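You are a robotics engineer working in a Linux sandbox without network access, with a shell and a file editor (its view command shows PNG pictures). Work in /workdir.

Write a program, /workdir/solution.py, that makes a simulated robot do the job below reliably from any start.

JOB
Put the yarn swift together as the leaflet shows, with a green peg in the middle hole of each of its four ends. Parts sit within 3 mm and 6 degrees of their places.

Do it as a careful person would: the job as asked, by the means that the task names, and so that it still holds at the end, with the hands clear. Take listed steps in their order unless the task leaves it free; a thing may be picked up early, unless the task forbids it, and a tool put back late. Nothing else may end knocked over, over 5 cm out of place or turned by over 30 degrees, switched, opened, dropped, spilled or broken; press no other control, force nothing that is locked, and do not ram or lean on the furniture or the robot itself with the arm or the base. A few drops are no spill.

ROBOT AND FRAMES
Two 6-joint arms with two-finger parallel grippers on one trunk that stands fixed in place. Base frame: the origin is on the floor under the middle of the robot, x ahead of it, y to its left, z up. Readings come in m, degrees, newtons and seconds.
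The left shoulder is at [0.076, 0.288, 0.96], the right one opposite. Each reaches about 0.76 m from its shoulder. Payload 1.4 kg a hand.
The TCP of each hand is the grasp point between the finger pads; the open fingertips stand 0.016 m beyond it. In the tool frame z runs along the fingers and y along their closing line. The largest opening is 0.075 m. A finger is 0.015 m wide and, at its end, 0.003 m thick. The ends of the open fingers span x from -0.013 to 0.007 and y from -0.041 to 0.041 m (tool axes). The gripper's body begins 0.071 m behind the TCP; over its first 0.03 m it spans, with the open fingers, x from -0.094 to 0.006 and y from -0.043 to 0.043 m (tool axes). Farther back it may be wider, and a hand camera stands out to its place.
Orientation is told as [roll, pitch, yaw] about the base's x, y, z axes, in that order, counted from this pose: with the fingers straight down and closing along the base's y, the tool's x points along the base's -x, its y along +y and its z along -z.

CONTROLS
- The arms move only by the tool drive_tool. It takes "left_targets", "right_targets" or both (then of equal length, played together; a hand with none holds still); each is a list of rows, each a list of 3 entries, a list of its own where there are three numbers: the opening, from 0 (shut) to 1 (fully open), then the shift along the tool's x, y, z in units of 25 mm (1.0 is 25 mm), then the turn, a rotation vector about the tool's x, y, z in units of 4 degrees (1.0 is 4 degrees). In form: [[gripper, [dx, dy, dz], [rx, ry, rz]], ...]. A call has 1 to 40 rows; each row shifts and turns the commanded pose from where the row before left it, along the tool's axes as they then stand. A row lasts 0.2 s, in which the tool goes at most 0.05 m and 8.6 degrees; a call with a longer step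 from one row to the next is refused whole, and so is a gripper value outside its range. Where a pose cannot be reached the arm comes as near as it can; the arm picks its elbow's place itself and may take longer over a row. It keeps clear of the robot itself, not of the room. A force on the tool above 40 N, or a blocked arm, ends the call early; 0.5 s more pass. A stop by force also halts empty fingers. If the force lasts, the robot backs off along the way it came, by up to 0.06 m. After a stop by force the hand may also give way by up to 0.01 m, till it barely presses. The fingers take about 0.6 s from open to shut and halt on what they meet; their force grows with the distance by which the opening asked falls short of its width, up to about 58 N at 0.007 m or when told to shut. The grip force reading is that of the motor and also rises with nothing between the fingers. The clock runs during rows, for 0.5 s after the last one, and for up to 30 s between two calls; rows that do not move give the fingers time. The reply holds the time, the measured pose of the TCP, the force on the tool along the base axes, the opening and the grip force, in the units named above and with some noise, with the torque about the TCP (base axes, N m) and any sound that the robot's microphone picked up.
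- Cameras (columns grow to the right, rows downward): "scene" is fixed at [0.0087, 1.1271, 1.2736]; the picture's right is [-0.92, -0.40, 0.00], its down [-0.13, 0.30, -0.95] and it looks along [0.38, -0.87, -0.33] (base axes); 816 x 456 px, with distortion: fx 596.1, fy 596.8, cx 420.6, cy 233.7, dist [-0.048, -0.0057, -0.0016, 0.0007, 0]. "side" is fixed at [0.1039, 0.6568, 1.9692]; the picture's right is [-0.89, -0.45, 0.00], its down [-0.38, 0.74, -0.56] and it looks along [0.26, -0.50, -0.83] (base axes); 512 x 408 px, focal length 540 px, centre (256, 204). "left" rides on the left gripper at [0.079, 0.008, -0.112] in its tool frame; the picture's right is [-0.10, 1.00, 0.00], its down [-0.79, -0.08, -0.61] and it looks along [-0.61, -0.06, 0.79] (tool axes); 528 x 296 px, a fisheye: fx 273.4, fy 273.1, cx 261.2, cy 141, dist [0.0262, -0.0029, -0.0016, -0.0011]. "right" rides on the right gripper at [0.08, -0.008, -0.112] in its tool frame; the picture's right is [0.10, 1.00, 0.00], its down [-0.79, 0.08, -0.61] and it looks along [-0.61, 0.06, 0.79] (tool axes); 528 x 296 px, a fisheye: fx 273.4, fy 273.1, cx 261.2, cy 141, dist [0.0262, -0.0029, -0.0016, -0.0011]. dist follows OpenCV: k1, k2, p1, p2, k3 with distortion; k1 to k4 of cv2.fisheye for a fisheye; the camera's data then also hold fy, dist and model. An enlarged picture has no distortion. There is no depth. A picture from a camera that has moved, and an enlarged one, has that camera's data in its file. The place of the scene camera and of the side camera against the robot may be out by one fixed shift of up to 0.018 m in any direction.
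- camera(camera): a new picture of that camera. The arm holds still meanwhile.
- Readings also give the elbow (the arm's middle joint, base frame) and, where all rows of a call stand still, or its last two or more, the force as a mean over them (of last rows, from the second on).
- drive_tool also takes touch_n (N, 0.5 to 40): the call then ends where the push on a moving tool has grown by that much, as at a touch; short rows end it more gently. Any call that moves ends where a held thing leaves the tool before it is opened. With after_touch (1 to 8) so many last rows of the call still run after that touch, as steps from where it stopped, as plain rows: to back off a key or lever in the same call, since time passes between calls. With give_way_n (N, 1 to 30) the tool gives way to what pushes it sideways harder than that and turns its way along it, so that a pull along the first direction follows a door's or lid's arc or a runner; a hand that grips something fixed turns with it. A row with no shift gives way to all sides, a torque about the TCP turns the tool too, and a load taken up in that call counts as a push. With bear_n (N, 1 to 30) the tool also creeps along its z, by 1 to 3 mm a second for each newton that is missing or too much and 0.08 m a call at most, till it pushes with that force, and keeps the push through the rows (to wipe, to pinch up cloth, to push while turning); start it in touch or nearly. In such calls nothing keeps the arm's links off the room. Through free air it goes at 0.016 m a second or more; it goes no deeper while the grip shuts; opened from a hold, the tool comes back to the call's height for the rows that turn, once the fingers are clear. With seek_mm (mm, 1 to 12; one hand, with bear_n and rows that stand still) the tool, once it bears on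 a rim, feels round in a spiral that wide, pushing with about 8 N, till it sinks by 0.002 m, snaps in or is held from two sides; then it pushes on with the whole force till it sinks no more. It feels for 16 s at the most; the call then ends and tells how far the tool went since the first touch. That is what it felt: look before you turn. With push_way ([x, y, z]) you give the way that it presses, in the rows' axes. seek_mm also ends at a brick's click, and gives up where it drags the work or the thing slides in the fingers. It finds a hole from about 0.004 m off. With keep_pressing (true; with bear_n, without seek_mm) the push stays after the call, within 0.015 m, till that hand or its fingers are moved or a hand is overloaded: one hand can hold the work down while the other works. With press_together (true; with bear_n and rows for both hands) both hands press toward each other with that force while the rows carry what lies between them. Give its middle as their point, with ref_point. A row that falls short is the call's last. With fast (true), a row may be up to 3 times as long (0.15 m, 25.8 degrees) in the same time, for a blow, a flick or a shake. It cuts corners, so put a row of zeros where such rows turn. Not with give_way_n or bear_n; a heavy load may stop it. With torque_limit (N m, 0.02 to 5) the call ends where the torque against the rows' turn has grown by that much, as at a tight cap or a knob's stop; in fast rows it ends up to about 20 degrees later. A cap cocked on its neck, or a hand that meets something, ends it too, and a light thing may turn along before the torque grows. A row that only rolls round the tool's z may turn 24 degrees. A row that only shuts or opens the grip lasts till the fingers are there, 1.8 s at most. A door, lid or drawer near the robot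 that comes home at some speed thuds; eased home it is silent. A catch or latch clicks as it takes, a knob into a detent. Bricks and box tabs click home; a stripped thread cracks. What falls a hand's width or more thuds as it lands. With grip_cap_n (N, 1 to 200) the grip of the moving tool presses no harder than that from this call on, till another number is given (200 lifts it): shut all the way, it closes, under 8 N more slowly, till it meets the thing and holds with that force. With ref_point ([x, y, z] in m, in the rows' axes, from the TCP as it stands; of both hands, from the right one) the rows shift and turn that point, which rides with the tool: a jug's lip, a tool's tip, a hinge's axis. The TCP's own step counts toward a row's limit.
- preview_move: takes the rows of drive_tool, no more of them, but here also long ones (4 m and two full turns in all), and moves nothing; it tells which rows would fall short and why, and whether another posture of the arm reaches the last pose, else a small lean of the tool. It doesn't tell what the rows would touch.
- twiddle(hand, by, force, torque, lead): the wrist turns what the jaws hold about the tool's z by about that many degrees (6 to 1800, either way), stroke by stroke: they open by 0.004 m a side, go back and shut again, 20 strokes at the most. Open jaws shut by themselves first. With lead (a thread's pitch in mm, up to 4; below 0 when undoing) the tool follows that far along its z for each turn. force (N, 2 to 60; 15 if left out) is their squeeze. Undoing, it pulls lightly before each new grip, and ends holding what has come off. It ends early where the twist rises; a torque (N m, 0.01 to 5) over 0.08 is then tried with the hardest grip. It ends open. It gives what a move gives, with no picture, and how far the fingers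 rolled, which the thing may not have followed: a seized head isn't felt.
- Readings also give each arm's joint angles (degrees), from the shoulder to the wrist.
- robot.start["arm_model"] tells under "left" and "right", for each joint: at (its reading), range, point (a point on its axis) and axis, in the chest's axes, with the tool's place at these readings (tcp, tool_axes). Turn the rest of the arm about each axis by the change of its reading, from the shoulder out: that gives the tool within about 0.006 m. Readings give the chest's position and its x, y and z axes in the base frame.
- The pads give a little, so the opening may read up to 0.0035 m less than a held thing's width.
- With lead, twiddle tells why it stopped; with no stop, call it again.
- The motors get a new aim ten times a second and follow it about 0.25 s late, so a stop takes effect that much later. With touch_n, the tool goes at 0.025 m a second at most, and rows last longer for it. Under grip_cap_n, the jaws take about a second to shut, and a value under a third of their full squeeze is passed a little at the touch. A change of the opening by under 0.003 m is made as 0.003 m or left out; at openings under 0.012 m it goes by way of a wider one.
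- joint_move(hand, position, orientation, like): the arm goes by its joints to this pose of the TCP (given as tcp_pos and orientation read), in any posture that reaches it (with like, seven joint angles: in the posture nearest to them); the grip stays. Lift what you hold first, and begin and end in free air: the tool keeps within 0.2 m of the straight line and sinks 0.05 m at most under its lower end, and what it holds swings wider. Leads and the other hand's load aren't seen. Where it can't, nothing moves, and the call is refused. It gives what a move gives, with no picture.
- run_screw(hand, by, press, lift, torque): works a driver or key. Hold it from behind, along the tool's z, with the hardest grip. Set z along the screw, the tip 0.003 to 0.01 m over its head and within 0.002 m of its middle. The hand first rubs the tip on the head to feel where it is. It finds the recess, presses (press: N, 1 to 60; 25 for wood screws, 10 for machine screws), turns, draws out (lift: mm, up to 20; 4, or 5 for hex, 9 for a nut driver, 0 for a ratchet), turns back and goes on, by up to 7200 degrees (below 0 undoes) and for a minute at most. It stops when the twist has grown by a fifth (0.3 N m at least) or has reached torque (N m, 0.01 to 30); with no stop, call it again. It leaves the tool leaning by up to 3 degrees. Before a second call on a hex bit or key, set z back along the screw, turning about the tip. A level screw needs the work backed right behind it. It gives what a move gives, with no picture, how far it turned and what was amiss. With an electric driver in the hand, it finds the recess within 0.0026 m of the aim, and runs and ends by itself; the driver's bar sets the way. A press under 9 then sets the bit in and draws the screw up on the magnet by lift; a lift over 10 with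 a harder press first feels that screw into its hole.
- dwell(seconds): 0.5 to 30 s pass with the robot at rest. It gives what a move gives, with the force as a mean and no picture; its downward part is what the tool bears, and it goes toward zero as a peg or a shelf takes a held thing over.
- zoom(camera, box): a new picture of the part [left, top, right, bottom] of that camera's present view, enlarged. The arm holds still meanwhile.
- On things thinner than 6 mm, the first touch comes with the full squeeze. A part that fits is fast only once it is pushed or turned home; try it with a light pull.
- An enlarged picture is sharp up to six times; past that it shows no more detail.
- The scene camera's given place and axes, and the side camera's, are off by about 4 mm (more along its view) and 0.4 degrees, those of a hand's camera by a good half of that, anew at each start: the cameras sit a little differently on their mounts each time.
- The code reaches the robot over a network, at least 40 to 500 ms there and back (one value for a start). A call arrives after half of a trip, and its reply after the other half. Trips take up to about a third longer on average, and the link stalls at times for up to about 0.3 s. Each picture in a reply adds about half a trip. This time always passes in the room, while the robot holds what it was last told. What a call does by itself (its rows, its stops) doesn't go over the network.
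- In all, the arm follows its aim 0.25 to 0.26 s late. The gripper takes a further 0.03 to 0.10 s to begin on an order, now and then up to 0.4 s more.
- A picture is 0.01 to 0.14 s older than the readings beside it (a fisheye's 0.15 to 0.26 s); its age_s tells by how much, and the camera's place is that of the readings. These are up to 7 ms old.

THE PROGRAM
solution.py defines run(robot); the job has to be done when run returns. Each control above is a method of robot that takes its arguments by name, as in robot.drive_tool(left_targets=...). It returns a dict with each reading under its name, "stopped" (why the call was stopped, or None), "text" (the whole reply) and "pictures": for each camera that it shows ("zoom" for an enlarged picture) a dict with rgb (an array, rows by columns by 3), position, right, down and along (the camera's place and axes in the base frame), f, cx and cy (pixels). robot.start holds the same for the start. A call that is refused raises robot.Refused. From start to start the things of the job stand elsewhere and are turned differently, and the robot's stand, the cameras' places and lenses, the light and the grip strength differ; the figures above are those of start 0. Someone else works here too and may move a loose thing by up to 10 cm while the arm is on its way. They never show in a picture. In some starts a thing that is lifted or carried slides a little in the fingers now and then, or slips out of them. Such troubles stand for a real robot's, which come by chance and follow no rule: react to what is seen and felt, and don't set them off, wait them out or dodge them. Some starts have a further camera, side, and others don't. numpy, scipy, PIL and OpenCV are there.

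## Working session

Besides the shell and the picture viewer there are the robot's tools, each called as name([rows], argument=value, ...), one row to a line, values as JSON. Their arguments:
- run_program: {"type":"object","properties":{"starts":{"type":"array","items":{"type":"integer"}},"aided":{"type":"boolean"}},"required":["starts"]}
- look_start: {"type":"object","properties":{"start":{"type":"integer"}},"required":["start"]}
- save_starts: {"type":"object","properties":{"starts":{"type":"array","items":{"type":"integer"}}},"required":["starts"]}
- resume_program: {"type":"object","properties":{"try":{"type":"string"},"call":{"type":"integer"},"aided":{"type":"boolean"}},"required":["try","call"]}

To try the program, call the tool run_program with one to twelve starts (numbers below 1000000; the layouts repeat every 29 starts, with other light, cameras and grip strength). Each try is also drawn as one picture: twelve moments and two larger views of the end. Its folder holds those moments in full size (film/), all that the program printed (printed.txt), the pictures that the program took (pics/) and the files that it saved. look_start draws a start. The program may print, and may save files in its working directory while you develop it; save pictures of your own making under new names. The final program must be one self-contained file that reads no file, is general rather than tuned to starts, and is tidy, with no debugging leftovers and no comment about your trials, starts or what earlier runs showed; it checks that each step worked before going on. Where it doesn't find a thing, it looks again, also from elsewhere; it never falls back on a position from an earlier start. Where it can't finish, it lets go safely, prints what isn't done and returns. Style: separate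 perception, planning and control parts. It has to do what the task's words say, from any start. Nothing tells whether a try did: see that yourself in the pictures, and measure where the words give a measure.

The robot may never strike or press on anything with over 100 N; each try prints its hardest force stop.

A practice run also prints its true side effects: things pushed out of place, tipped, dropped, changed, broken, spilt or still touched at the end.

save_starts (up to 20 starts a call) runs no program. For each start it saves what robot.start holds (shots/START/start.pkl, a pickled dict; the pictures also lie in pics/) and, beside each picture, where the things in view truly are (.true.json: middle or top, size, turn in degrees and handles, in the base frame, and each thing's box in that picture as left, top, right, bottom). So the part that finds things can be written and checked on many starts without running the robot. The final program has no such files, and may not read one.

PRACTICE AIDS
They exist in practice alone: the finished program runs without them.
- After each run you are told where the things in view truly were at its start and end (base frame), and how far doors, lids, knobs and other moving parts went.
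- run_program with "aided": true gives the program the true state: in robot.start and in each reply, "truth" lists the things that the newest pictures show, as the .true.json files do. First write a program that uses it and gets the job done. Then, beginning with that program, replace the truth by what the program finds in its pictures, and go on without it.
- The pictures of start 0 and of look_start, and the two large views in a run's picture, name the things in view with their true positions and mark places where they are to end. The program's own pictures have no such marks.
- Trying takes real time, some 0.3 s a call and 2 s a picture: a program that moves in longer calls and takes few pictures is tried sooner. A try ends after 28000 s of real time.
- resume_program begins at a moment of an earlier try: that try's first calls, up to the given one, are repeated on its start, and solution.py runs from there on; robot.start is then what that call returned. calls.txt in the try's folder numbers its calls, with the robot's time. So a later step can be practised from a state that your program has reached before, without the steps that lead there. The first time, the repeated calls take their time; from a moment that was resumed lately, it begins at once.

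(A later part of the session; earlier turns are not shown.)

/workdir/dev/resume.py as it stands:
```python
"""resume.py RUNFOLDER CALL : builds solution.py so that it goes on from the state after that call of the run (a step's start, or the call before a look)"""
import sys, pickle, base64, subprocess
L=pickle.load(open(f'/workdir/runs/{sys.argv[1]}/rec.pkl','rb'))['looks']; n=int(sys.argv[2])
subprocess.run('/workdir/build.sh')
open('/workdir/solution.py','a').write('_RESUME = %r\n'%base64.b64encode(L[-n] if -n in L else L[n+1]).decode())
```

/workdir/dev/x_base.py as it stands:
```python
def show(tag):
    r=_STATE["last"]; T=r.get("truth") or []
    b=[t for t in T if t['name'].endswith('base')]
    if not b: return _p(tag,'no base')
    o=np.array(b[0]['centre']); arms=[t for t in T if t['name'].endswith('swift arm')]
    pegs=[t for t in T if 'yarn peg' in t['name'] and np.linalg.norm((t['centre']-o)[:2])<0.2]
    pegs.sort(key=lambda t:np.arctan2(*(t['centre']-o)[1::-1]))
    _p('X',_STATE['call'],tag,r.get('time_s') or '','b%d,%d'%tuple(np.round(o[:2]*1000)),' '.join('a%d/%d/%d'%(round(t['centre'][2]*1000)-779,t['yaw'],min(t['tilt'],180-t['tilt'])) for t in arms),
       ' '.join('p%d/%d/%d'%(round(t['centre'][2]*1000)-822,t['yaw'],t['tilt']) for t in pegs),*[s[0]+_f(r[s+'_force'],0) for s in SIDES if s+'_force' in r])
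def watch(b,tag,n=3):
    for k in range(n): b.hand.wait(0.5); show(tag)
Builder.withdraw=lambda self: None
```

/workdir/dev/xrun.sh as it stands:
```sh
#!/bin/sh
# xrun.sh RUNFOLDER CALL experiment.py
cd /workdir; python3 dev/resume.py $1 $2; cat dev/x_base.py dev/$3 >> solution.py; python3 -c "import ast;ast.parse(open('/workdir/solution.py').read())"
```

```bash
cd /workdir; sed -n '/^STEP third peg #246/,/^STEP first/p' runs/035_start40/trace.txt | cut -c1-150 | grep -v -E "^ +(jaw)" | head -70;  sed -n '/^STEP first peg #313/,/^STEP fourth/p' runs/035_start40/trace.txt | cut -c1-150 | tail -32
```

```text
STEP third peg #246 seat [0.600 -0.005 0.788] yaw 15 errors [0.1 0.5 0.1 3.4 -1.4 -0.2][17 7 1] [-0.3 0.3 0.2 -0.8 0.4 0.8][-1 -1 0]
TAKE third peg #246 t=366.2 right tilt 42 x0 spins 0 15 cost 10 at [0.540 -0.316 0.764]
  #249 r p387 p484 W[-2 -2] grasp[-1.4 3.6 103.2][0.2 -0.1 0.2]
     nudge err[-0.2 -0.3 2.3] lag[1.4 -1.3 2.0] F[0 0 -0] w40.1
  #251 r p396 p495 W[-2 -3] grasp[-1.1 -0.7 64.7][0.1 0.4 -0.1]
     nudge err[0.5 1.1 -0.1] lag[1.7 -0.6 0.2] F[-1 1 -1] w40.1
  #253 r p365 p497 W[-2 -2] grasp[1.2 -0.6 -0.7][0.2 -0.2 -0.0]
  #256 r p381 p491 W[-2 -1] h13.6 m[-75.9 -310.2] l1.4 t0.0 above10.9
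  #258 r p387 lo80 W[-1 0] h111.4 m[-4.9 0.1] l1.7 t0.0 above113.1
   > plug_in
  #259 r p384 W[-4 -2] h111.8 m[-5.0 0.2] l1.8 t0.0 above113.4
  #260 r p386 lo93 W[-2 -0] h113.5 m[-2.1 0.9] l0.7 t0.0 above113.7
     nudge err[1.0 0.2 3.5] lag[1.5 -0.6 -0.9] F[-1 -0 0] w14.8
  #262 r p384 lo99 W[-1 -1] h44.0 m[0.7 1.7] l0.7 t0.0 above44.5
     nudge err[-1.0 0.8 -1.0] lag[1.1 -0.2 1.4] F[2 1 0] w14.8
  #264 r p384 lo99 W[-1 -1] h21.8 m[-0.7 0.7] l0.5 t0.0 above22.1
     nudge err[0.3 0.6 2.0] lag[2.4 -0.6 2.9] F[1 1 -1] w14.8
  #266 r p384 lo99 W[-1 -1] h19.9 m[0.6 0.3] l0.4 t0.0 above20.2
     nudge err[0.3 0.3 1.6] lag[2.1 -1.0 1.5] F[-2 -1 1] w14.8
  #268 r p384 lo99 W[-2 -1] h17.8 m[0.5 0.1] l0.5 t0.0 above17.1
     nudge err[0.2 1.6 1.3] lag[1.9 -0.8 0.3] F[0 0 2] w14.8
  #270 r p384 lo99 W[-2 -1] h17.9 m[1.1 -0.1] l0.9 t0.0 above16.7
     nudge err[1.0 -0.6 0.5] lag[1.5 -2.1 -0.5] F[-1 -0 0] w14.8
  #272 r p384 lo99 W[-2 -1] h18.4 m[0.4 -0.2] l0.5 t0.0 above18.7
     nudge err[-0.0 0.9 1.0] lag[0.8 -1.5 -0.2] F[2 0 0] w14.8
  #274 r p384 lo99 W[-2 0] h18.0 m[-0.2 -0.6] l1.2 t0.0 above16.5 spin-1.0
     nudge err[0.1 0.7 1.4] lag[0.9 -1.9 -0.9] F[-2 -2 0] w14.8
  #276 r p382 lo99 W[-3 0] h17.8 m[1.1 -0.5] l0.5 t0.0 above17.3
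     nudge err[-0.2 -0.3 -0.6] lag[0.8 -2.0 -1.7] F[0 1 -0] w14.8
  #278 r p383 lo99 W[-2 0] h17.7 m[-1.3 -0.0] l0.5 t0.0 above18.1
     nudge err[1.5 -0.2 4.9] lag[1.0 -1.5 -0.8] F[3 2 -0] w14.8
  #280 r p384 lo99 W[-2 -0] h23.1 m[1.2 0.3] l0.2 t0.0 above23.7
     nudge err[0.1 0.2 -4.0] lag[0.1 -1.2 -4.9] F[-4 -2 1] w14.8
  #282 r p383 lo99 W[-3 1] h17.7 m[-0.1 0.2] l1.6 t0.0 above14.7 spin-1.0
     nudge err[1.0 -0.3 1.0] lag[1.0 -1.9 -0.6] F[1 0 0] w14.8
  #284 r p384 lo99 W[-2 0] h17.8 m[0.5 0.1] l0.4 t0.0 above17.6 spin-1.1
     nudge err[0.1 0.6 0.8] lag[0.2 -1.3 -1.2] F[-4 -2 0] w14.8
  #286 r p384 lo99 W[-3 0] h17.6 m[0.3 0.1] l0.7 t0.0 above16.4 spin-1.0
     nudge err[1.0 -0.1 -0.1] lag[0.4 -1.7 -1.6] F[-0 -0 0] w14.8
  #288 r p382 lo99 W[-2 -0] h17.8 m[0.0 0.1] l1.2 t0.0 above16.0 spin-1.1
     nudge err[0.2 0.4 0.9] lag[-0.4 -1.2 -1.8] F[-0 0 0] w14.8
  #290 r p383 lo99 W[-2 -0] h17.7 m[0.1 0.1] l0.9 t0.0 above16.0
     nudge err[0.6 1.1 0.7] lag[-0.3 -1.4 -1.7] F[2 0 1] w14.8
  #292 r p382 lo99 W[-2 1] h17.8 m[-0.2 -0.1] l1.0 t0.0 above16.6 spin-1.0
     nudge err[-0.1 -1.8 0.8] lag[-0.9 -2.2 -2.3] F[4 2 0] w14.8
  #294 r p384 lo99 W[-2 -1] h17.8 m[0.1 -0.2] l0.4 t0.0 above17.0 spin-1.2
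     nudge err[0.8 0.2 0.5] lag[-0.4 -0.6 -2.7] F[5 2 2] w14.8
  #296 r p381 lo99 W[-2 -0] h17.9 m[-0.1 -0.1] l1.5 t0.0 above15.5 spin-1.3
     nudge err[-0.5 0.9 -1.4] lag[-0.7 -0.9 -2.3] F[-0 -0 -0] w14.8
  #298 r p384 lo99 W[-2 0] h17.8 m[0.1 -0.1] l1.6 t0.0 above15.2 spin-1.2
     nudge err[-0.4 0.2 1.5] lag[-0.3 -1.4 -0.5] F[-4 -3 -1] w14.8
  #300 r p384 lo99 W[-3 0] h17.7 m[0.2 0.1] l0.8 t0.0 above18.2
     nudge err[0.7 -0.0 -0.5] lag[0.4 -1.3 -1.5] F[2 2 1] w14.8
  #302 r p382 lo99 W[-2 -0] h16.8 m[-1.0 -0.1] l0.9 t0.0 above15.0
     nudge err[-1.8 0.2 -2.6] lag[0.2 -0.9 -0.6] F[0 -0 -0] w14.8
  #304 r p398 lo96 W[-1 1] h10.5 m[-0.0 0.1] l1.1 t0.0 above11.0
     nudge err[0.4 -0.6 2.9] lag[2.0 -1.0 2.7] F[-1 -0 0] w14.8
  #306 r p397 lo98 W[-1 -1] h9.9 m[-0.1 0.2] l0.3 t0.0 above10.5
     nudge err[-0.0 0.4 -0.3] lag[1.7 -0.0 0.2] F[-0 -0 0] w14.8
  #308 r p397 lo99 W[-1 -1] h6.3 m[-0.1 -0.2] l0.5 t0.0 above6.8
     nudge err[0.1 0.5 -0.9] lag[1.7 -0.2 0.8] F[0 2 0] w14.8
  #310 r p396 lo99 W[-1 -1] h2.0 m[0.2 -0.1] l0.4 t0.0 above2.5
   > let_go
  #313 r p398 lo93 W[-1 0] h0.7 m[-0.7 -0.1] l0.2 t0.0
STEP first peg #313 seat [0.397 -0.060 0.788] yaw 15 errors [0.1 0.5 0.1 3.5 -1.4 -0.2][17 7 1] [-0.3 0.4 0.1 -0.8 0.4 0.9][-1 -1 -0]
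     nudge err[-1.1 0.0 -3.4] lag[1.0 1.0 -0.2] F[1 0 0] w14.6
  #332 r p198 lo99 up99 ft99 W[0 -0] h19.3 m[-1.3 2.3] l0.5 t0.0 above19.6
     nudge err[-0.9 1.3 1.7] lag[2.4 1.1 3.7] F[-3 -2 -1] w14.6
  #334 r p196 lo99 up99 ft99 W[1 -0] h19.9 m[-0.4 -0.3] l0.3 t0.0 above20.4
     nudge err[0.2 1.7 1.3] lag[1.8 1.5 2.1] F[-0 -1 1] w14.6
  #336 r p196 lo99 up99 ft99 W[-1 1] h17.1 m[2.2 -0.3] l0.4 t0.0 above17.1
     nudge err[0.5 -0.8 -0.8] lag[1.8 0.0 1.0] F[-3 -2 -1] w14.6
  #338 r p198 lo99 up99 ft99 W[-0 0] h17.4 m[-0.9 0.3] l0.1 t0.0 above17.8
     nudge err[0.3 0.8 0.6] lag[1.9 1.2 2.1] F[-1 0 1] w14.6
  #340 r p199 lo99 up96 ba60 ft99 W[-1 1] h16.0 m[0.6 0.3] l0.2 t0.0 above16.3
     nudge err[0.8 0.3 1.1] lag[1.9 0.8 1.7] F[0 -1 0] w14.6
  #342 r p197 lo99 up94 ba63 ft99 W[-0 0] h16.1 m[0.5 0.2] l0.1 t0.0 above16.2
     nudge err[0.0 1.4 0.6] lag[1.2 1.0 0.6] F[-0 0 0] w14.6
  #344 r p199 lo99 up97 ft99 W[-1 1] h15.9 m[0.4 0.2] l0.2 t0.0 above15.5
     nudge err[0.1 0.4 0.3] lag[1.4 0.2 0.3] F[1 0 1] w14.6
  #346 r p198 lo99 up97 ba79 ft99 W[-1 1] h15.9 m[0.3 0.3] l0.9 t0.0 above14.3
     nudge err[0.6 0.2 0.4] lag[1.6 0.2 0.6] F[0 -1 0] w14.6
  #348 r p199 lo97 up93 ft98 W[-0 1] h12.6 m[-0.0 0.0] l1.6 t0.0 above14.1 spin-1.3
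     nudge err[0.4 0.4 0.2] lag[1.0 0.4 0.8] F[2 1 -1] w14.6
  #350 r p199 lo99 up80 ba61 ft99 W[-1 0] h11.2 m[-0.1 0.2] l2.2 t0.0 above11.0 spin-5.0
     nudge err[0.4 0.1 0.6] lag[1.0 -0.2 0.8] F[1 1 0] w14.6
  #352 r p196 lo97 up88 ba96 ft99 W[-1 2] h7.7 m[0.2 0.1] l1.0 t0.0 above8.0 spin-1.4
     nudge err[0.4 0.0 -1.4] lag[0.8 -0.3 0.5] F[-2 -1 -0] w14.6
  #354 r p198 lo99 up85 ft94 W[-1 -0] h3.2 m[-0.1 -0.2] l0.3 t0.0 above3.4 spin-3.2
     nudge err[0.1 2.3 3.3] lag[0.6 0.0 2.6] F[0 0 0] w14.6
  #356 r p199 lo99 up88 ba60 ft97 W[-0 -1] h3.5 m[0.0 -0.3] l0.2 t0.0 above3.9 spin-2.2
     nudge err[-0.3 0.7 -1.3] lag[0.9 -1.6 -0.4] F[0 0 1] w14.6
  #358 r p199 lo99 up89 ba79 ft97 W[-0 -1] h0.1 m[-0.3 -0.1] l0.3 t0.0 above-0.6 spin-1.3
   > let_go
     jaw 40 -> 39.7
  #361 r p199 lo88 up98 ft95 W[-1 -0] h0.0 m[0.0 -0.0] l0.6 t0.0 spin-1.1
STEP fourth peg #361 seat [0.529 -0.138 0.788] yaw 106 errors [0.1 0.5 0.1 3.5 -1.4 -0.2][17 7 1] [-0.4 0.3 0.3 -0.9 0.4 1.0][-0 -1 -0]
```

```bash
cd /workdir; cat dev/rat.py | head -40; cat dev/tru.py; cat dev/zo.py
```

```text
"""rat.py START from to : compact view of the swift's true state per call, beside the trace"""
from relook import *
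import re
R=Run(folder_of(sys.argv[1])); tr={}
pend=[]
for line in open(R.folder+'/trace.txt'):
    m=re.match(r'  #(\d+) ',line)
    if m:
        h=re.search(r' h-?\d.*',line); tr[int(m[1])]=(' '.join(pend),h[0][:60] if h else ''); pend=[]
    elif re.match(r' +(>|stir|press|jaw)|STEP|TAKE|SAID',line): pend.append(' '.join(line.split()[:3]).replace('> ',''))
for n in range(int(sys.argv[2]),min(int(sys.argv[3]),len(R.calls))+1):
    c=R.calls[n-1]; T=R.truth(n)
    b=[t for t in T if t['name'].endswith('base')]
    if not b: continue
    b=b[0]; o=np.array(b['centre'])
    arms=[t for t in T if t['name'].endswith('swift arm')]
    pegs=[t for t in T if 'yarn peg' in t['name'] and np.linalg.norm((t['centre']-o)[:2])<0.2]
    pegs.sort(key=lambda t:np.arctan2(*(t['centre']-o)[1::-1]))
    F=c[2].get('left_force') if 'left_targets' in c[1] else c[2].get('right_force') if 'right_targets' in c[1] else None
    print(n,c[0][0],'%6s'%(c[2].get('time_s') or ''),'b%d,%d'%tuple(np.round(o[:2]*1000)),' '.join('a%d/%d/%d'%(round(t['centre'][2]*1000)-779,t['yaw'],min(t['tilt'],180-t['tilt'])) for t in arms),
       ' '.join('p%d/%d/%d'%(round(t['centre'][2]*1000)-822,t['yaw'],t['tilt']) for t in pegs), *tr.get(n,''))
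"""tru.py START from to pattern : true poses over calls"""
from relook import *
R=Run(folder_of(sys.argv[1]))
for n in range(int(sys.argv[2]),int(sys.argv[3])+1):
    c=R.calls[n-1]
    print(n,c[0][:5],c[2].get('time_s'),' | '.join('%s %s y%.1f t%.1f'%(t['name'][-8:],np.round(t['centre'],4).tolist(),t.get('yaw',0),t.get('tilt',0)) for t in R.truth(n) if any(p in t['name'] for p in sys.argv[4:])))
"""zo.py sSTART call ... : enlarged overlays round the held part (or the step's part)"""
from relook import *
ims=[]; R=None
for a in sys.argv[1:]:
    if a.startswith('s'): R=Run(folder_of(a[1:])); continue
    n=int(a); b,seen,fits,q=R.look(n); step=R.builder(n)[1]['step']; it=b.scene.things[step.name]
    S=float(os.environ.get('S',2.5)); h=int(250/S); u=q.project(it.place[None])[0][0].round().astype(int).clip(h,528-h)
    im=overlay(q,[b.scene.things[k] for k in seen],[v for k,v in b.scene.things.items() if k not in seen and v.shape is not BOARD],S=S)
    raw=overlay(q,[],S=S)
    crop=lambda m:m[int((u[1]-h)*S):int((u[1]-h)*S)+490,int((u[0]-h)*S):int((u[0]-h)*S)+490].copy()
    im=np.vstack([crop(raw),crop(im)]); cv2.putText(im,a+' %.2f'%it.support,(5,18),0,0.6,(0,255,0),2); ims.append(im)
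    print(n,{k:round(b.scene.things[k].support,2) for k in seen})
mont(ims,'/workdir/dev/m1.png',min(4,len(ims)))
```

```bash
cd /workdir/dev; python3 rat.py 40 338 364 | cut -c1-170; echo; python3 rat.py 14 306 356 | cut -c1-170
```

```text
338 z        b499,-33 a0/16/0 a0/-75/0 p17/-43/0 p0/-70/0 p0/-18/0   h17.4 m[-0.9 0.3] l0.1 t0.0 above17.8
339 d  473.7 b499,-33 a0/16/0 a0/-75/0 p16/-43/0 p0/-70/0 p0/-18/0
340 z        b499,-33 a0/16/0 a0/-75/0 p16/-43/0 p0/-70/0 p0/-18/0   h16.0 m[0.6 0.3] l0.2 t0.0 above16.3
341 d  475.3 b499,-33 a0/16/0 a0/-75/0 p16/-43/0 p0/-70/0 p0/-18/0
342 z        b499,-33 a0/16/0 a0/-75/0 p16/-43/0 p0/-70/0 p0/-18/0   h16.1 m[0.5 0.2] l0.1 t0.0 above16.2
343 d  477.1 b499,-33 a0/16/0 a0/-75/0 p15/-43/0 p1/-71/0 p0/-18/0
344 z        b499,-33 a0/16/0 a0/-75/0 p15/-43/0 p1/-71/0 p0/-18/0   h15.9 m[0.4 0.2] l0.2 t0.0 above15.5
345 d  478.8 b499,-33 a0/15/1 a0/-75/1 p14/-43/0 p2/-71/1 p0/-19/1
346 z        b499,-33 a0/15/1 a0/-75/1 p14/-43/0 p2/-71/1 p0/-19/1   h15.9 m[0.3 0.3] l0.9 t0.0 above14.3
347 d  480.6 b500,-33 a0/15/1 a0/-75/2 p14/-43/1 p-1/-64/1 p3/-25/2
348 z        b500,-34 a0/14/0 a3/-76/3 p14/-43/0 p1/-64/0 p4/-19/7   h12.6 m[-0.0 0.0] l1.6 t0.0 above14.1 spin-1.3
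349 d  482.6 b500,-42 a0/10/0 a0/-81/0 p10/-44/2 p-74/9/90 p1/-47/3
350 z        b500,-42 a0/9/0 a0/-81/1 p10/-44/2 p-74/9/90 p0/-52/3   h11.2 m[-0.1 0.2] l2.2 t0.0 above11.0 spin-5.0
351 d  485.1 b500,-34 a0/15/0 a1/-75/2 p8/-48/1 p-74/9/90 p4/-62/2
352 z        b500,-34 a0/15/0 a0/-75/0 p8/-48/1 p-74/9/90 p1/-64/1   h7.7 m[0.2 0.1] l1.0 t0.0 above8.0 spin-1.4
353 d  487.5 b501,-37 a0/14/0 a0/-76/0 p3/-42/0 p-74/9/90 p0/-64/0
354 z        b501,-37 a0/14/0 a0/-76/0 p3/-42/0 p-74/9/90 p0/-64/0   h3.2 m[-0.1 -0.2] l0.3 t0.0 above3.4 spin-3.2
355 d  490.1 b501,-37 a0/16/0 a0/-75/0 p3/-41/0 p-74/9/90 p0/-64/0
356 z        b501,-37 a0/16/0 a0/-75/0 p3/-41/0 p-74/9/90 p0/-64/0   h3.5 m[0.0 -0.3] l0.2 t0.0 above3.9 spin-2.2
357 d  492.5 b501,-37 a0/17/1 a0/-74/0 p-1/-41/0 p-74/9/90 p0/-63/0
358 z        b501,-37 a0/17/1 a0/-74/0 p-1/-41/0 p-74/9/90 p0/-63/0   h0.1 m[-0.3 -0.1] l0.3 t0.0 above-0.6 spin-1.3
359 d  494.8 b501,-37 a0/17/0 a0/-74/0 p0/-41/0 p-74/9/90 p0/-63/0
360 d  497.3 b501,-37 a0/17/0 a0/-74/0 p0/-41/0 p-74/9/90 p0/-63/0
361 z        b501,-37 a0/17/0 a0/-74/0 p0/-41/0 p-74/9/90 p0/-63/0 let_go jaw 40 ->  h0.0 m[0.0 -0.0] l0.6 t0.0 spin-1.1
362 d  499.3 b501,-37 a0/17/0 a0/-74/0 p0/-41/0 p-74/9/90 p0/-63/0
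363 d  503.6 b501,-37 a0/17/0 a0/-74/0 p0/-41/0 p-74/9/90 p0/-63/0
364 z        b501,-37 a0/17/0 a0/-74/0 p0/-41/0 p-74/9/90 p0/-63/0 STEP fourth peg TAKE fourth peg jaw 40 -> 

306 z        b453,63 a0/-1/0 a0/-90/0 p0/-34/0 p0/-65/0 p0/-55/0 let_go jaw 40 ->  h0.9 m[-0.8 -0.0] l0.2 t0.0
307 d  464.0 b453,63 a0/-1/0 a0/-90/0 p0/-34/0 p0/-65/0 p0/-55/0
308 d  468.7 b453,63 a0/-1/0 a0/-90/0 p0/-34/0 p0/-65/0 p0/-55/0
309 z        b453,63 a0/-1/0 a0/-90/0 p0/-34/0 p0/-65/0 p0/-55/0 STEP first peg TAKE first peg jaw 40 -> 
310 d  471.1 b453,63 a0/-1/0 a0/-90/0 p0/-34/0 p0/-65/0 p0/-55/0
311 z        b453,63 a0/-1/0 a0/-90/0 p0/-34/0 p0/-65/0 p0/-55/0  
312 d  474.0 b453,63 a0/-1/0 a0/-90/0 p0/-34/0 p0/-65/0 p0/-55/0
313 z        b453,63 a0/-1/0 a0/-90/0 p0/-34/0 p0/-65/0 p0/-55/0  
314 d  475.9 b453,63 a0/-1/0 a0/-90/0 p0/-34/0 p0/-65/0 p0/-55/0
315 d  478.0 b453,63 a0/-1/0 a0/-90/0 p0/-34/0 p0/-65/0 p0/-55/0
316 z        b453,63 a0/-1/0 a0/-90/0 p0/-34/0 p0/-65/0 p0/-55/0 jaw 0 ->  h12.7 m[56.4 -199.9] l0.7 t0.0 above12.7
317 d  482.0 b453,63 a0/-1/0 a0/-90/0 p119/-63/4 p0/-34/0 p0/-65/0 p0/-55/0
318 z        b453,63 a0/-1/0 a0/-90/0 p119/-63/4 p0/-34/0 p0/-65/0 p0/-55/0   h118.1 m[-3.9 -1.4] l3.7 t0.0 above118.5 hand[-3.4 0.3 -0.0
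319 z        b453,63 a0/-1/0 a0/-90/0 p119/-63/4 p0/-34/0 p0/-65/0 p0/-55/0 plug_in  h118.2 m[-3.7 -1.9] l3.7 t0.0 above118.7 hand[-3.5 0.1 0.0]
320 d  485.8 b453,63 a0/-1/0 a0/-90/0 p45/-62/1 p0/-34/0 p0/-65/0 p0/-55/0
321 z        b453,63 a0/-1/0 a0/-90/0 p45/-62/1 p0/-34/0 p0/-65/0 p0/-55/0   h44.3 m[0.9 0.7] l1.0 t0.0 above44.6 hand[-3.5 0.1 0.1][-0.
322 d  487.9 b453,63 a0/-1/0 a0/-90/0 p19/-62/0 p0/-34/0 p0/-65/0 p0/-55/0
323 z        b453,63 a0/-1/0 a0/-90/0 p19/-62/0 p0/-34/0 p0/-65/0 p0/-55/0   h19.4 m[-2.4 1.5] l0.3 t0.0 above19.6 hand[-3.6 0.0 0.2][-0
324 d  490.0 b453,63 a0/-1/0 a0/-90/0 p21/-62/0 p0/-34/0 p0/-65/0 p0/-55/0
325 z        b453,63 a0/-1/0 a0/-90/0 p21/-62/0 p0/-34/0 p0/-65/0 p0/-55/0   h20.6 m[-0.7 -0.0] l0.3 t0.0 above21.0 hand[-3.7 0.1 0.3][0
326 d  491.9 b453,63 a0/-1/0 a0/-90/0 p20/-62/1 p0/-34/0 p0/-65/0 p0/-55/0
327 z        b453,63 a0/-1/0 a0/-90/0 p20/-62/1 p0/-34/0 p0/-65/0 p0/-55/0   h19.7 m[1.7 -0.4] l0.7 t0.0 above19.9 hand[-3.7 0.1 0.3][0.
328 d  493.8 b453,63 a0/-1/0 a0/-90/0 p19/-62/0 p0/-34/0 p0/-65/0 p0/-55/0
329 z        b453,63 a0/-1/0 a0/-90/0 p19/-62/0 p0/-34/0 p0/-65/0 p0/-55/0   h18.7 m[-1.1 0.0] l0.3 t0.0 above19.1 hand[-3.8 0.1 0.4][0.
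330 d  495.7 b453,63 a0/-1/0 a0/-90/0 p18/-63/0 p0/-34/0 p0/-65/0 p0/-55/0
331 z        b453,63 a0/-1/0 a0/-90/0 p18/-63/0 p0/-34/0 p0/-65/0 p0/-55/0   h17.7 m[-0.1 -0.5] l0.1 t0.0 above18.1 hand[-3.8 0.1 0.3][0
332 d  497.6 b453,63 a0/-1/0 a0/-91/0 p16/-62/0 p0/-34/0 p0/-65/0 p0/-55/0
333 z        b453,63 a0/-1/0 a0/-91/0 p16/-62/0 p0/-34/0 p0/-65/0 p0/-55/0   h16.1 m[-0.8 -0.2] l0.1 t0.0 above16.5 hand[-3.8 0.1 0.4][0
334 d  499.7 b453,63 a0/-1/0 a0/-91/0 p16/-62/0 p0/-34/0 p0/-65/0 p0/-55/0
335 z        b453,63 a0/-1/0 a0/-91/0 p16/-62/0 p0/-34/0 p0/-65/0 p0/-55/0   h15.8 m[0.3 0.1] l0.4 t0.0 above16.2 hand[-3.8 0.1 0.3][0.2
336 d  501.9 b459,62 a0/-6/0 a0/-97/1 p14/-67/3 p2/-39/3 p1/-64/2 p0/-63/2
337 z        b460,62 a1/-6/3 a3/-96/1 p14/-68/1 p8/-39/5 p3/-62/4 p-5/-77/3   h13.2 m[-0.4 0.1] l1.4 t0.0 above13.9 hand[-5.5 0.3 0.7][0.
338 d  504.4 b449,65 a1/2/1 a1/-88/2 p3/-30/1 p12/-77/3 p-1/-54/2 p2/-77/3
339 z        b450,66 a1/3/2 a1/-88/2 p4/-31/4 p12/-77/3 p0/-51/3 p-1/-85/1   h9.2 m[0.4 0.1] l4.4 t0.0 above11.5
340 d  507.0 b452,61 a0/-2/0 a0/-92/1 p11/-71/7 p-74/155/90 p-1/-74/1 p0/-36/0
341 z        b452,61 a0/-2/0 a0/-92/1 p11/-71/7 p-74/155/90 p-1/-74/1 p0/-36/0   h10.0 m[-0.5 -0.2] l5.7 t0.0 above11.0 hand[-8.8 -0.1 0.5][
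342 d  509.9 b452,61 a0/-3/0 a0/-93/0 p6/-74/1 p-74/155/90 p0/-76/0 p0/-36/0
343 z        b452,61 a0/-3/0 a0/-93/0 p6/-74/1 p-74/155/90 p0/-76/0 p0/-36/0   h5.8 m[-0.2 -0.2] l0.4 t0.0 above5.9 hand[-8.6 -0.0 0.4][-0
344 d  512.4 b452,61 a0/-2/0 a0/-92/0 p2/-74/1 p-74/155/90 p0/-74/0 p0/-36/0
345 z        b452,61 a0/-2/0 a0/-92/0 p2/-74/1 p-74/155/90 p0/-74/0 p0/-36/0   h1.7 m[-0.0 -0.4] l0.4 t0.0 above1.8 hand[-8.7 -0.0 0.4][-0
346 d  514.8 b452,61 a0/-2/0 a0/-92/0 p0/-74/0 p-74/155/90 p0/-74/0 p0/-36/0
347 d  517.3 b452,61 a0/-2/0 a0/-92/0 p0/-74/0 p-74/155/90 p0/-74/0 p0/-36/0
348 z        b452,61 a0/-2/0 a0/-92/0 p0/-74/0 p-74/155/90 p0/-74/0 p0/-36/0 let_go jaw 40 ->  h0.8 m[-0.4 -0.3] l0.4 t0.0 spin-1.3
349 d  521.7 b452,61 a0/-2/0 a0/-92/0 p0/-74/0 p-74/155/90 p0/-74/0 p0/-36/0
350 d  524.4 b452,61 a0/-2/0 a0/-92/0 p0/-74/0 p-74/155/90 p0/-74/0 p0/-36/0
351 z        b452,61 a0/-2/0 a0/-92/0 p0/-74/0 p-74/155/90 p0/-74/0 p0/-36/0   h0.1 m[0.4 -0.2] l0.6 t0.0 spin-1.1
352 d  528.8 b452,61 a0/-2/0 a0/-92/0 p0/-74/0 p-74/155/90 p0/-74/0 p0/-36/0
353 z        b452,61 a0/-2/0 a0/-92/0 p0/-74/0 p-74/155/90 p0/-74/0 p0/-36/0   h0.3 m[-0.2 -0.0] l0.5 t0.0
354 d  535.7 b452,61 a0/-2/0 a0/-92/0 p0/-74/0 p-74/155/90 p0/-74/0 p0/-36/0
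355 z        b452,61 a0/-2/0 a0/-92/0 p0/-74/0 p-74/155/90 p0/-74/0 p0/-36/0   h0.3 m[0.2 -0.3] l0.7 t0.0
356 d  540.5 b452,61 a0/-2/0 a0/-92/0 p0/-74/0 p-74/155/90 p0/-74/0 p0/-36/0
```

```bash
cd /workdir/dev; python3 rat.py 34 342 400 | cut -c1-170; echo; python3 rat.py 42 222 290 | cut -c1-170
```

```text
342 z        b432,-62 a0/15/0 a0/-75/0 p0/-34/0 p0/-61/0 p0/-52/0 let_go jaw 40 ->  h-0.6 m[0.8 0.1] l0.6 t0.0
343 d  493.4 b432,-62 a0/15/0 a0/-75/0 p0/-34/0 p0/-61/0 p0/-52/0
344 d  497.6 b432,-62 a0/15/0 a0/-75/0 p0/-34/0 p0/-61/0 p0/-52/0
345 z        b432,-62 a0/15/0 a0/-75/0 p0/-34/0 p0/-61/0 p0/-52/0 STEP second peg TAKE second peg jaw 40 -> 
346 d  500.1 b432,-62 a0/15/0 a0/-75/0 p0/-34/0 p0/-61/0 p0/-52/0
347 z        b432,-62 a0/15/0 a0/-75/0 p0/-34/0 p0/-61/0 p0/-52/0  
348 d  502.9 b432,-62 a0/15/0 a0/-75/0 p0/-34/0 p0/-61/0 p0/-52/0
349 z        b432,-62 a0/15/0 a0/-75/0 p0/-34/0 p0/-61/0 p0/-52/0  
350 d  504.3 b432,-62 a0/15/0 a0/-75/0 p0/-34/0 p0/-61/0 p0/-52/0
351 z        b432,-62 a0/15/0 a0/-75/0 p0/-34/0 p0/-61/0 p0/-52/0  
352 d  506.1 b432,-62 a0/15/0 a0/-75/0 p0/-34/0 p0/-61/0 p0/-52/0
353 d  507.9 b432,-62 a0/15/0 a0/-75/0 p0/-34/0 p0/-61/0 p0/-52/0
354 z        b432,-62 a0/15/0 a0/-75/0 p0/-34/0 p0/-61/0 p0/-52/0 jaw 0 ->  h10.9 m[94.8 -259.6] l0.7 t0.0 above10.2
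355 d  512.3 b432,-62 a0/15/0 a0/-75/0 p0/-34/0 p117/-55/0 p0/-61/0 p0/-52/0
356 z        b432,-62 a0/15/0 a0/-75/0 p0/-34/0 p117/-55/0 p0/-61/0 p0/-52/0   h116.1 m[-1.7 -3.7] l0.2 t0.0 above115.9
357 z        b432,-62 a0/15/0 a0/-75/0 p0/-34/0 p117/-55/0 p0/-61/0 p0/-52/0 plug_in  h116.1 m[-1.4 -3.7] l0.1 t0.0 above116.1
358 d  515.9 b432,-62 a0/15/0 a0/-75/0 p0/-34/0 p44/-55/0 p0/-61/0 p0/-52/0
359 z        b432,-62 a0/15/0 a0/-75/0 p0/-34/0 p44/-55/0 p0/-61/0 p0/-52/0   h43.5 m[-1.6 -0.3] l0.3 t0.0 above43.5
360 d  517.9 b432,-62 a0/15/0 a0/-75/0 p0/-34/0 p23/-54/0 p0/-61/0 p0/-52/0
361 z        b432,-62 a0/15/0 a0/-75/0 p0/-34/0 p23/-54/0 p0/-61/0 p0/-52/0   h22.8 m[0.5 -0.6] l0.3 t0.0 above22.9
362 d  519.7 b432,-62 a0/15/0 a0/-75/0 p0/-34/0 p19/-55/0 p0/-61/0 p0/-52/0
363 z        b432,-62 a0/15/0 a0/-75/0 p0/-34/0 p19/-55/0 p0/-61/0 p0/-52/0   h19.3 m[-1.1 0.6] l0.5 t0.0 above19.4
364 d  521.7 b432,-62 a0/15/0 a0/-75/0 p0/-34/0 p18/-55/1 p0/-61/0 p0/-52/0
365 z        b432,-62 a0/15/0 a0/-75/0 p0/-34/0 p18/-55/1 p0/-61/0 p0/-52/0   h18.5 m[1.0 0.5] l0.4 t0.0 above18.7
366 d  523.7 b432,-62 a0/15/0 a0/-75/0 p0/-34/0 p19/-55/0 p0/-61/0 p0/-52/0
367 z        b432,-62 a0/15/0 a0/-75/0 p0/-34/0 p19/-55/0 p0/-61/0 p0/-52/0   h18.7 m[0.6 0.4] l0.2 t0.0 above18.9
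368 d  525.7 b432,-62 a0/15/0 a0/-75/0 p0/-34/0 p16/-54/0 p0/-61/0 p0/-52/0
369 z        b432,-62 a0/15/0 a0/-75/0 p0/-34/0 p16/-54/0 p0/-61/0 p0/-52/0   h16.2 m[-0.5 0.4] l0.5 t0.0 above15.9
370 d  527.5 b434,-61 a1/12/3 a2/-79/4 p7/-44/2 p15/-54/3 p-2/-67/3 p7/-67/6
371 z        b437,-61 a0/8/0 a1/-82/2 p0/-46/3 p15/-54/3 p2/-70/3 p4/-70/3   h12.0 m[-0.6 -0.1] l6.8 t0.0 above14.9 spin-1.9
372 d  529.6 b436,-57 a1/22/1 a2/-68/4 p12/-56/3 p0/-11/2 p-4/-81/5
373 z        b434,-54 a1/23/2 a2/-67/5 p12/-56/3 p-3/-13/4 p-6/-77/4   h12.3 m[-22.5 -2.8] l2.3 t0.0 above12.3 hand[-3.3 0.4 0.0][
374 z        b436,-58 a2/24/2 a3/-65/4 p12/-56/3 p5/-32/4 p7/-75/5   h5.4 m[-32.4 -4.3] l3.8 t0.0 above11.5 hand[-4.1 0.4 0.1][0
375 d  533.8 b431,-58 a0/55/0 a2/-35/3 p9/-49/1 p-74/-125/90 p-2/-23/4
376 z        b431,-57 a0/55/1 a2/-35/5 p9/-49/1 p-74/-125/90 p-3/-27/8   h2.8 m[-8.6 1.2] l2.6 t0.0 above8.3 hand[-4.8 0.3 0.2][0.6 
377 z        b430,-56 a0/50/0 a2/-40/5 p9/-49/1 p-74/-125/90 p4/-45/3   h2.8 m[-8.5 1.3] l2.6 t0.0 above8.3 hand[-4.6 0.3 0.2][0.5 
378 d  537.0 b435,-61 a0/55/0 a0/-35/0 p55/-48/1 p-74/-125/90 p0/-46/0
379 d  540.2 b435,-61 a0/55/0 a0/-35/0 p204/-46/1 p-74/-125/90 p0/-46/0
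380 z        b435,-61 a0/55/0 a0/-35/0 p204/-46/1 p-74/-125/90 p0/-46/0 SAID Trying again: recover search_swift  h204.7 m[-165.4 103.0] l1.7 t0.0 above204.7 hand[-4.7 0.5
381 z        b435,-61 a0/55/0 a0/-35/0 p204/-46/1 p-74/-125/90 p0/-46/0   h205.0 m[-83.4 44.6] l1.8 t0.0 above204.3 hand[-4.6 0.5 0.1
382 d  549.3 b435,-61 a0/55/0 a0/-35/0 p116/-63/1 p-74/-125/90 p0/-46/0
383 z        b435,-61 a0/55/0 a0/-35/0 p116/-63/1 p-74/-125/90 p0/-46/0   h115.8 m[-2.1 -1.1] l0.6 t0.0 above115.7 hand[-4.5 0.5 -0.0
384 z        b435,-61 a0/55/0 a0/-35/0 p116/-63/1 p-74/-125/90 p0/-46/0 plug_in  h115.7 m[-2.5 -0.8] l0.6 t0.0 above115.7 hand[-4.6 0.4 -0.0
385 d  552.8 b435,-61 a0/55/0 a0/-35/0 p45/-64/0 p-74/-125/90 p0/-46/0
386 z        b435,-61 a0/55/0 a0/-35/0 p45/-64/0 p-74/-125/90 p0/-46/0   h44.4 m[2.2 0.7] l0.3 t0.0 above44.5 hand[-4.6 0.5 -0.0][0.
387 d  554.8 b435,-61 a0/55/0 a0/-35/0 p22/-64/0 p-74/-125/90 p0/-46/0
388 z        b435,-61 a0/55/0 a0/-35/0 p22/-64/0 p-74/-125/90 p0/-46/0   h22.1 m[-2.6 -0.2] l0.5 t0.0 above22.0 hand[-4.6 0.3 0.0][0
389 d  556.6 b435,-61 a0/55/0 a0/-35/0 p17/-64/0 p-74/-125/90 p0/-46/0
390 z        b435,-61 a0/55/0 a0/-35/0 p17/-64/0 p-74/-125/90 p0/-46/0   h17.6 m[-0.6 0.6] l0.2 t0.0 above17.5 hand[-4.7 0.3 0.0][0.
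391 d  558.7 b435,-61 a0/55/0 a0/-35/0 p22/-64/1 p-74/-125/90 p0/-46/0
392 z        b435,-61 a0/55/0 a0/-35/0 p22/-64/1 p-74/-125/90 p0/-46/0   h22.2 m[1.8 0.8] l0.4 t0.0 above22.2 hand[-4.6 0.3 0.0][0.4
393 d  560.5 b435,-61 a0/55/0 a0/-35/0 p16/-64/0 p-74/-125/90 p0/-46/0
394 z        b435,-61 a0/55/0 a0/-35/0 p16/-64/0 p-74/-125/90 p0/-46/0   h16.4 m[-1.4 -0.0] l0.5 t0.0 above16.1 hand[-4.7 0.3 0.0][0
395 d  562.4 b435,-61 a0/55/0 a0/-35/0 p16/-64/0 p-74/-125/90 p0/-46/0
396 z        b435,-61 a0/55/0 a0/-35/0 p16/-64/0 p-74/-125/90 p0/-46/0   h16.5 m[-0.6 -0.0] l0.2 t0.0 above16.5 hand[-4.7 0.3 0.1][0
397 d  564.1 b435,-61 a0/55/0 a0/-35/0 p16/-64/0 p-74/-125/90 p0/-46/0
398 z        b435,-61 a0/55/0 a0/-35/0 p16/-64/0 p-74/-125/90 p0/-46/0   h16.0 m[-0.1 0.1] l0.3 t0.0 above16.0 hand[-4.7 0.3 0.1][0.
399 d  565.9 b435,-61 a0/55/0 a0/-35/0 p15/-64/0 p-74/-125/90 p0/-46/0
400 z        b435,-61 a0/55/0 a0/-35/0 p15/-64/0 p-74/-125/90 p0/-46/0   h14.9 m[0.2 0.1] l0.2 t0.0 above15.0 hand[-4.6 0.3 0.1][0.4

222 d  316.1 b446,9 a0/-179/0 a0/-90/0 p0/-58/0 p112/-63/2 p0/-54/0
223 z        b446,9 a0/-179/0 a0/-90/0 p0/-58/0 p112/-63/2 p0/-54/0   h111.8 m[-2.9 -1.3] l1.2 t0.0 above111.9
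224 z        b446,9 a0/-179/0 a0/-90/0 p0/-58/0 p112/-63/2 p0/-54/0 plug_in  h111.6 m[-2.8 -1.3] l1.4 t0.0 above111.7
225 z        b446,9 a0/-179/0 a0/-90/0 p0/-58/0 p112/-63/2 p0/-54/0   h111.5 m[-2.7 -1.1] l1.5 t0.0 above111.7
226 d  319.2 b446,9 a0/-179/0 a0/-90/0 p0/-58/0 p46/-62/0 p0/-54/0
227 z        b446,9 a0/-179/0 a0/-90/0 p0/-58/0 p46/-62/0 p0/-54/0   h45.9 m[2.0 -0.2] l0.4 t0.0 above46.0
228 d  320.9 b446,9 a0/-179/0 a0/-90/0 p0/-58/0 p20/-62/0 p0/-54/0
229 z        b446,9 a0/-179/0 a0/-90/0 p0/-58/0 p20/-62/0 p0/-54/0   h20.4 m[-2.4 -0.3] l0.5 t0.0 above20.4
230 d  322.2 b446,9 a0/-179/0 a0/-90/0 p0/-58/0 p19/-62/0 p0/-54/0
231 z        b446,9 a0/-179/0 a0/-90/0 p0/-58/0 p19/-62/0 p0/-54/0   h18.6 m[-1.2 1.0] l0.3 t0.0 above18.5
232 d  323.7 b446,9 a0/-179/0 a0/-90/0 p0/-58/0 p18/-62/0 p0/-54/0
233 z        b446,9 a0/-179/0 a0/-90/0 p0/-58/0 p18/-62/0 p0/-54/0   h17.8 m[0.8 0.0] l0.1 t0.0 above17.9
234 d  325.2 b446,9 a0/-179/0 a0/-90/0 p0/-58/0 p18/-62/0 p0/-54/0
235 z        b446,9 a0/-179/0 a0/-90/0 p0/-58/0 p18/-62/0 p0/-54/0   h18.1 m[0.9 0.0] l0.1 t0.0 above18.4
236 d  326.5 b446,9 a0/-179/0 a0/-90/0 p0/-58/0 p18/-62/0 p0/-54/0
237 z        b446,9 a0/-179/0 a0/-90/0 p0/-58/0 p18/-62/0 p0/-54/0   h18.0 m[1.0 0.0] l0.2 t0.0 above18.2
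238 d  327.8 b446,9 a0/-179/0 a0/-90/0 p0/-58/0 p18/-62/1 p0/-54/0
239 z        b446,9 a0/-179/0 a0/-90/0 p0/-58/0 p18/-62/1 p0/-54/0   h18.1 m[-1.7 0.2] l0.3 t0.0 above18.1
240 d  329.3 b446,9 a0/-179/0 a0/-90/0 p0/-58/0 p22/-62/0 p0/-54/0
241 z        b446,9 a0/-179/0 a0/-90/0 p0/-58/0 p22/-62/0 p0/-54/0   h22.4 m[1.4 0.1] l0.2 t0.0 above22.5
242 d  330.8 b446,9 a0/-179/0 a0/-90/0 p0/-58/0 p19/-62/0 p0/-54/0
243 z        b446,9 a0/-179/0 a0/-90/0 p0/-58/0 p19/-62/0 p0/-54/0   h19.1 m[-1.8 0.5] l0.2 t0.0 above19.4
244 d  332.4 b446,9 a0/-179/0 a0/-90/0 p0/-58/0 p20/-62/0 p0/-54/0
245 z        b446,9 a0/-179/0 a0/-90/0 p0/-58/0 p20/-62/0 p0/-54/0   h20.2 m[2.2 -0.7] l0.5 t0.0 above20.2
246 d  334.0 b446,9 a0/-179/0 a0/-90/0 p0/-58/0 p17/-62/0 p0/-54/0
247 z        b446,9 a0/-179/0 a0/-90/0 p0/-58/0 p17/-62/0 p0/-54/0   h17.1 m[-0.0 -0.7] l0.1 t0.0 above17.1
248 d  335.5 b446,9 a0/-179/0 a0/-90/0 p0/-58/0 p16/-62/0 p0/-54/0
249 z        b446,9 a0/-179/0 a0/-90/0 p0/-58/0 p16/-62/0 p0/-54/0   h16.2 m[-0.0 -0.7] l0.0 t0.0 above16.2
250 d  337.1 b446,10 a1/-163/1 a4/-74/5 p0/-42/2 p16/-63/1 p-3/-39/7
251 z        b446,10 a1/-156/5 a3/-66/2 p3/-31/6 p16/-63/1 p9/-32/4   h17.5 m[-4.7 -14.6] l1.7 t0.0 above15.8 spin8.6
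252 d  339.6 b450,13 a1/-109/2 a2/-18/1 p2/60/4 p19/-55/1 p5/-5/3
253 z        b448,12 a2/-114/5 a4/-23/2 p-4/55/8 p19/-55/1 p6/-12/2   h21.1 m[-1.2 -0.9] l0.3 t0.0 above19.4 spin8.6
254 z        b448,11 a0/-127/1 a1/-37/2 p2/42/3 p19/-55/1 p-1/-26/4   h18.9 m[-6.2 -5.7] l0.9 t0.0 above18.9 spin8.6
255 d  342.0 b450,14 a1/-144/1 a1/-55/1 p4/5/2 p57/-55/1
256 d  347.2 b452,11 a3/-176/5 a4/-86/3 p-5/-6/5 p206/-54/9
257 z        b451,10 a0/-169/1 a1/-79/1 p3/0/5 p206/-54/9 SAID Trying again: recover search_swift  h206.0 m[-280.3 65.5] l9.9 t0.0 above206.0 spin2.2
258 d  352.9 b442,6 a2/-143/5 a2/-53/4 p-6/96/7 p120/-61/0
259 z        b443,6 a1/-143/2 a0/-53/2 p4/93/1 p120/-61/0   h119.7 m[0.7 1.4] l0.2 t0.0 above119.7 spin2.2
260 z        b444,7 a1/-146/1 a1/-56/2 p1/91/1 p120/-61/0   h119.7 m[0.7 1.4] l0.2 t0.0 above119.7 spin2.2
261 d  354.6 b446,3 a0/-57/0 a0/32/0 p-38/13/105 p118/-61/0
262 d  359.0 b446,3 a0/-57/0 a0/32/0 p208/-55/9 p-65/67/100
263 z        b446,3 a0/-57/0 a0/32/0 p208/-55/9 p-65/67/100 SAID Trying again: recover search_swift  h209.3 m[-275.7 63.4] l9.4 t0.0 above209.3 spin2.2
264 z        b446,3 a0/-57/0 a0/32/0 p208/-55/9 p-65/67/100   h209.2 m[-173.0 112.6] l9.4 t0.0 above209.2 spin33.1 SWIFT[
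265 d  368.7 b446,3 a0/-57/0 a0/32/0 p-65/67/100 p119/-70/0
266 z        b446,3 a0/-57/0 a0/32/0 p-65/67/100 p119/-70/0   h118.9 m[-0.1 2.6] l0.2 t0.0 above118.8 spin32.8
267 z        b446,3 a0/-57/0 a0/32/0 p-65/67/100 p119/-70/0 plug_in  h118.8 m[0.7 2.7] l0.2 t0.0 above118.8 spin32.7
268 z        b446,3 a0/-57/0 a0/32/0 p-65/67/100 p119/-70/0   h119.1 m[0.5 2.8] l0.1 t0.0 above118.9 spin33.0
269 d  372.3 b446,3 a0/-57/0 a0/32/0 p-65/67/100 p42/-71/0
270 z        b446,3 a0/-57/0 a0/32/0 p-65/67/100 p42/-71/0   h42.0 m[-2.4 1.4] l0.2 t0.0 above41.8 spin32.7
271 d  374.1 b446,3 a0/-57/0 a0/32/0 p-65/67/100 p23/-71/0
272 z        b446,3 a0/-57/0 a0/32/0 p-65/67/100 p23/-71/0   h22.9 m[-1.7 -0.8] l0.4 t0.0 above22.5 spin32.7
273 d  375.6 b446,3 a0/-57/0 a0/32/0 p-65/67/100 p20/-71/0
274 z        b446,3 a0/-57/0 a0/32/0 p-65/67/100 p20/-71/0   h20.1 m[1.1 -0.5] l0.5 t0.0 above19.8 spin32.7
275 d  377.4 b446,3 a0/-57/0 a0/32/0 p-65/67/100 p19/-71/0
276 z        b446,3 a0/-57/0 a0/32/0 p-65/67/100 p19/-71/0   h19.2 m[0.6 -0.3] l0.4 t0.0 above18.8 spin32.6
277 d  379.1 b446,3 a0/-57/0 a0/32/0 p-65/67/100 p17/-71/0
278 z        b446,3 a0/-57/0 a0/32/0 p-65/67/100 p17/-71/0   h17.0 m[0.3 0.3] l0.4 t0.0 above16.6 spin32.5
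279 d  380.6 b446,3 a0/-57/0 a0/32/0 p-65/67/100 p16/-71/0
280 z        b446,3 a0/-57/0 a0/32/0 p-65/67/100 p16/-71/0   h16.4 m[0.0 0.2] l0.4 t0.0 above16.0 spin32.6
281 d  382.1 b446,3 a0/-57/0 a0/33/0 p-65/67/100 p15/-71/0
282 z        b446,3 a0/-57/0 a0/33/0 p-65/67/100 p15/-71/0   h14.8 m[0.2 0.1] l0.3 t0.0 above14.2 spin32.8
283 d  383.7 b446,3 a0/-57/0 a0/33/0 p-65/67/100 p12/-71/1
284 z        b446,3 a0/-57/0 a0/33/0 p-65/67/100 p12/-71/1   h12.5 m[-0.2 0.1] l0.5 t0.0 above12.0 spin32.7
285 d  385.0 b446,3 a0/-58/0 a0/33/0 p-65/67/100 p9/-71/1
286 z        b446,3 a0/-58/0 a0/33/0 p-65/67/100 p9/-71/1   h8.8 m[-0.4 -0.1] l0.5 t0.0 above8.2 spin32.4
287 d  387.2 b446,3 a0/-61/0 a0/30/0 p-65/67/100 p6/-76/0
288 z        b446,3 a0/-61/0 a0/30/0 p-65/67/100 p6/-76/0   h6.5 m[-0.2 -0.3] l0.1 t0.0 above6.2 spin29.4
289 d  389.0 b446,3 a0/-66/0 a0/25/0 p-65/67/100 p3/-79/0
290 z        b446,3 a0/-66/0 a0/25/0 p-65/67/100 p3/-79/0   h3.0 m[-0.4 -0.2] l0.2 t0.0 above2.7 spin24.5
```

```bash
cd /workdir; cat xrun.sh; ls dev/x*.py; cat dev/x2.py; ls runs | sed 's/_start/:/' | tr '\n' ' '
```

```text
dev/x1.py
dev/x2.py
dev/x3.py
dev/x_base.py
dev/x_calib.py
def experiment(b):
    right, scene = b.hand, b.scene
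    step=[s for s in b.steps if s.name=="fourth peg"][0]
    b.travel(level(0.36,-0.33,0.95,0)@pointing(10))
    left=b.hand=b.hands["left"]
    hub=(scene.swift@shift(z=ARM_SEAT+BAR_HEIGHT/2))[:3,3]
    tool=level(*hub,yaw_of(scene.swift)+45-180)@grip_at(0,0,42)
    tool=shift(*(hub-carry(tool,(0.005,0,0.016))))@tool
    left.set_opening(0.016)
    b.travel(raised(tool,0.12)); b.look(); show('over')
    b.travel(raised(tool,0.04)); b.look(); show('over')
    left.nudge(raised(tool,0.018)); b.look()
    left.nudge(raised(tool,0.006)); b.look()
    left.nudge(raised(tool,-0.003)); b.look(); show('touch')
    low=swayed(left.aim[:3,3],-15*left.give(hub))@left.aim
    left._drive(blend("left",left.aim,low,np.linspace(0.1,1,10))); show('clamped'); b.look()
    _p('X hand off',_d(tool,left.pose))
    hand=b.hand=right
    end=(b.level_seat(step)@shift(x=0.02*np.sign(step.place[0,3])))[:3,3]
    tool=level(*end,wrap(yaw_of(scene.place_of("lower arm"))+90,180))@grip_at(0,0,10)
    hand.set_opening(0.0)
    b.travel(raised(tool,0.04)); b.look(); show('above')
    for depth,n in ((0.008,1),(0.012,1),(0.016,1),(0.022,1)):
        hand.move(raised(tool,0.02)); hand.move(raised(tool,0.01))
        hand.nudge(raised(tool,-depth),pace=0.004); show('press %.1f at %.1f'%(depth*1000,1000*(hand.pose-tool)[2,3]))
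        hand._drive([raised(hand.aim,0.04)]); show('snap %d'%n)
        watch(b,'  wait',2)
    b.hand=left
    left._drive(blend("left",left.aim,raised(left.read,0.01),np.linspace(0.1,1,10))); show('unclamped')
    watch(b,'  wait',2)
Builder.build=experiment
002:0 004:0 005:0 006:0 007:10 007:12 007:2 008:0 009:0 010:0 011:0 012:0 013:0 014:0 015:0 016:0 017:0 018:0 019:0 020:0 020:2 020:3 021:0 022:0 023:0 023:2 023:3 024:2 025:2 026:0 026:2 026:3 026:4 026:6 026:7 027:1 027:10 027:12 027:2 027:3 027:4 027:6 027:7 027:8 027:9 028:10 029:10 030:10 031:10 032:29 032:30 032:31 032:32 032:33 032:34 032:35 032:36 032:37 032:38 033:10 034:1 034:11 034:13 034:3 034:4 034:5 034:7 034:8 035:14 035:15 035:16 035:17 035:30 035:32 035:33 035:34 035:36 035:37 035:40 035:42 cat: xrun.sh: No such file or directory
```

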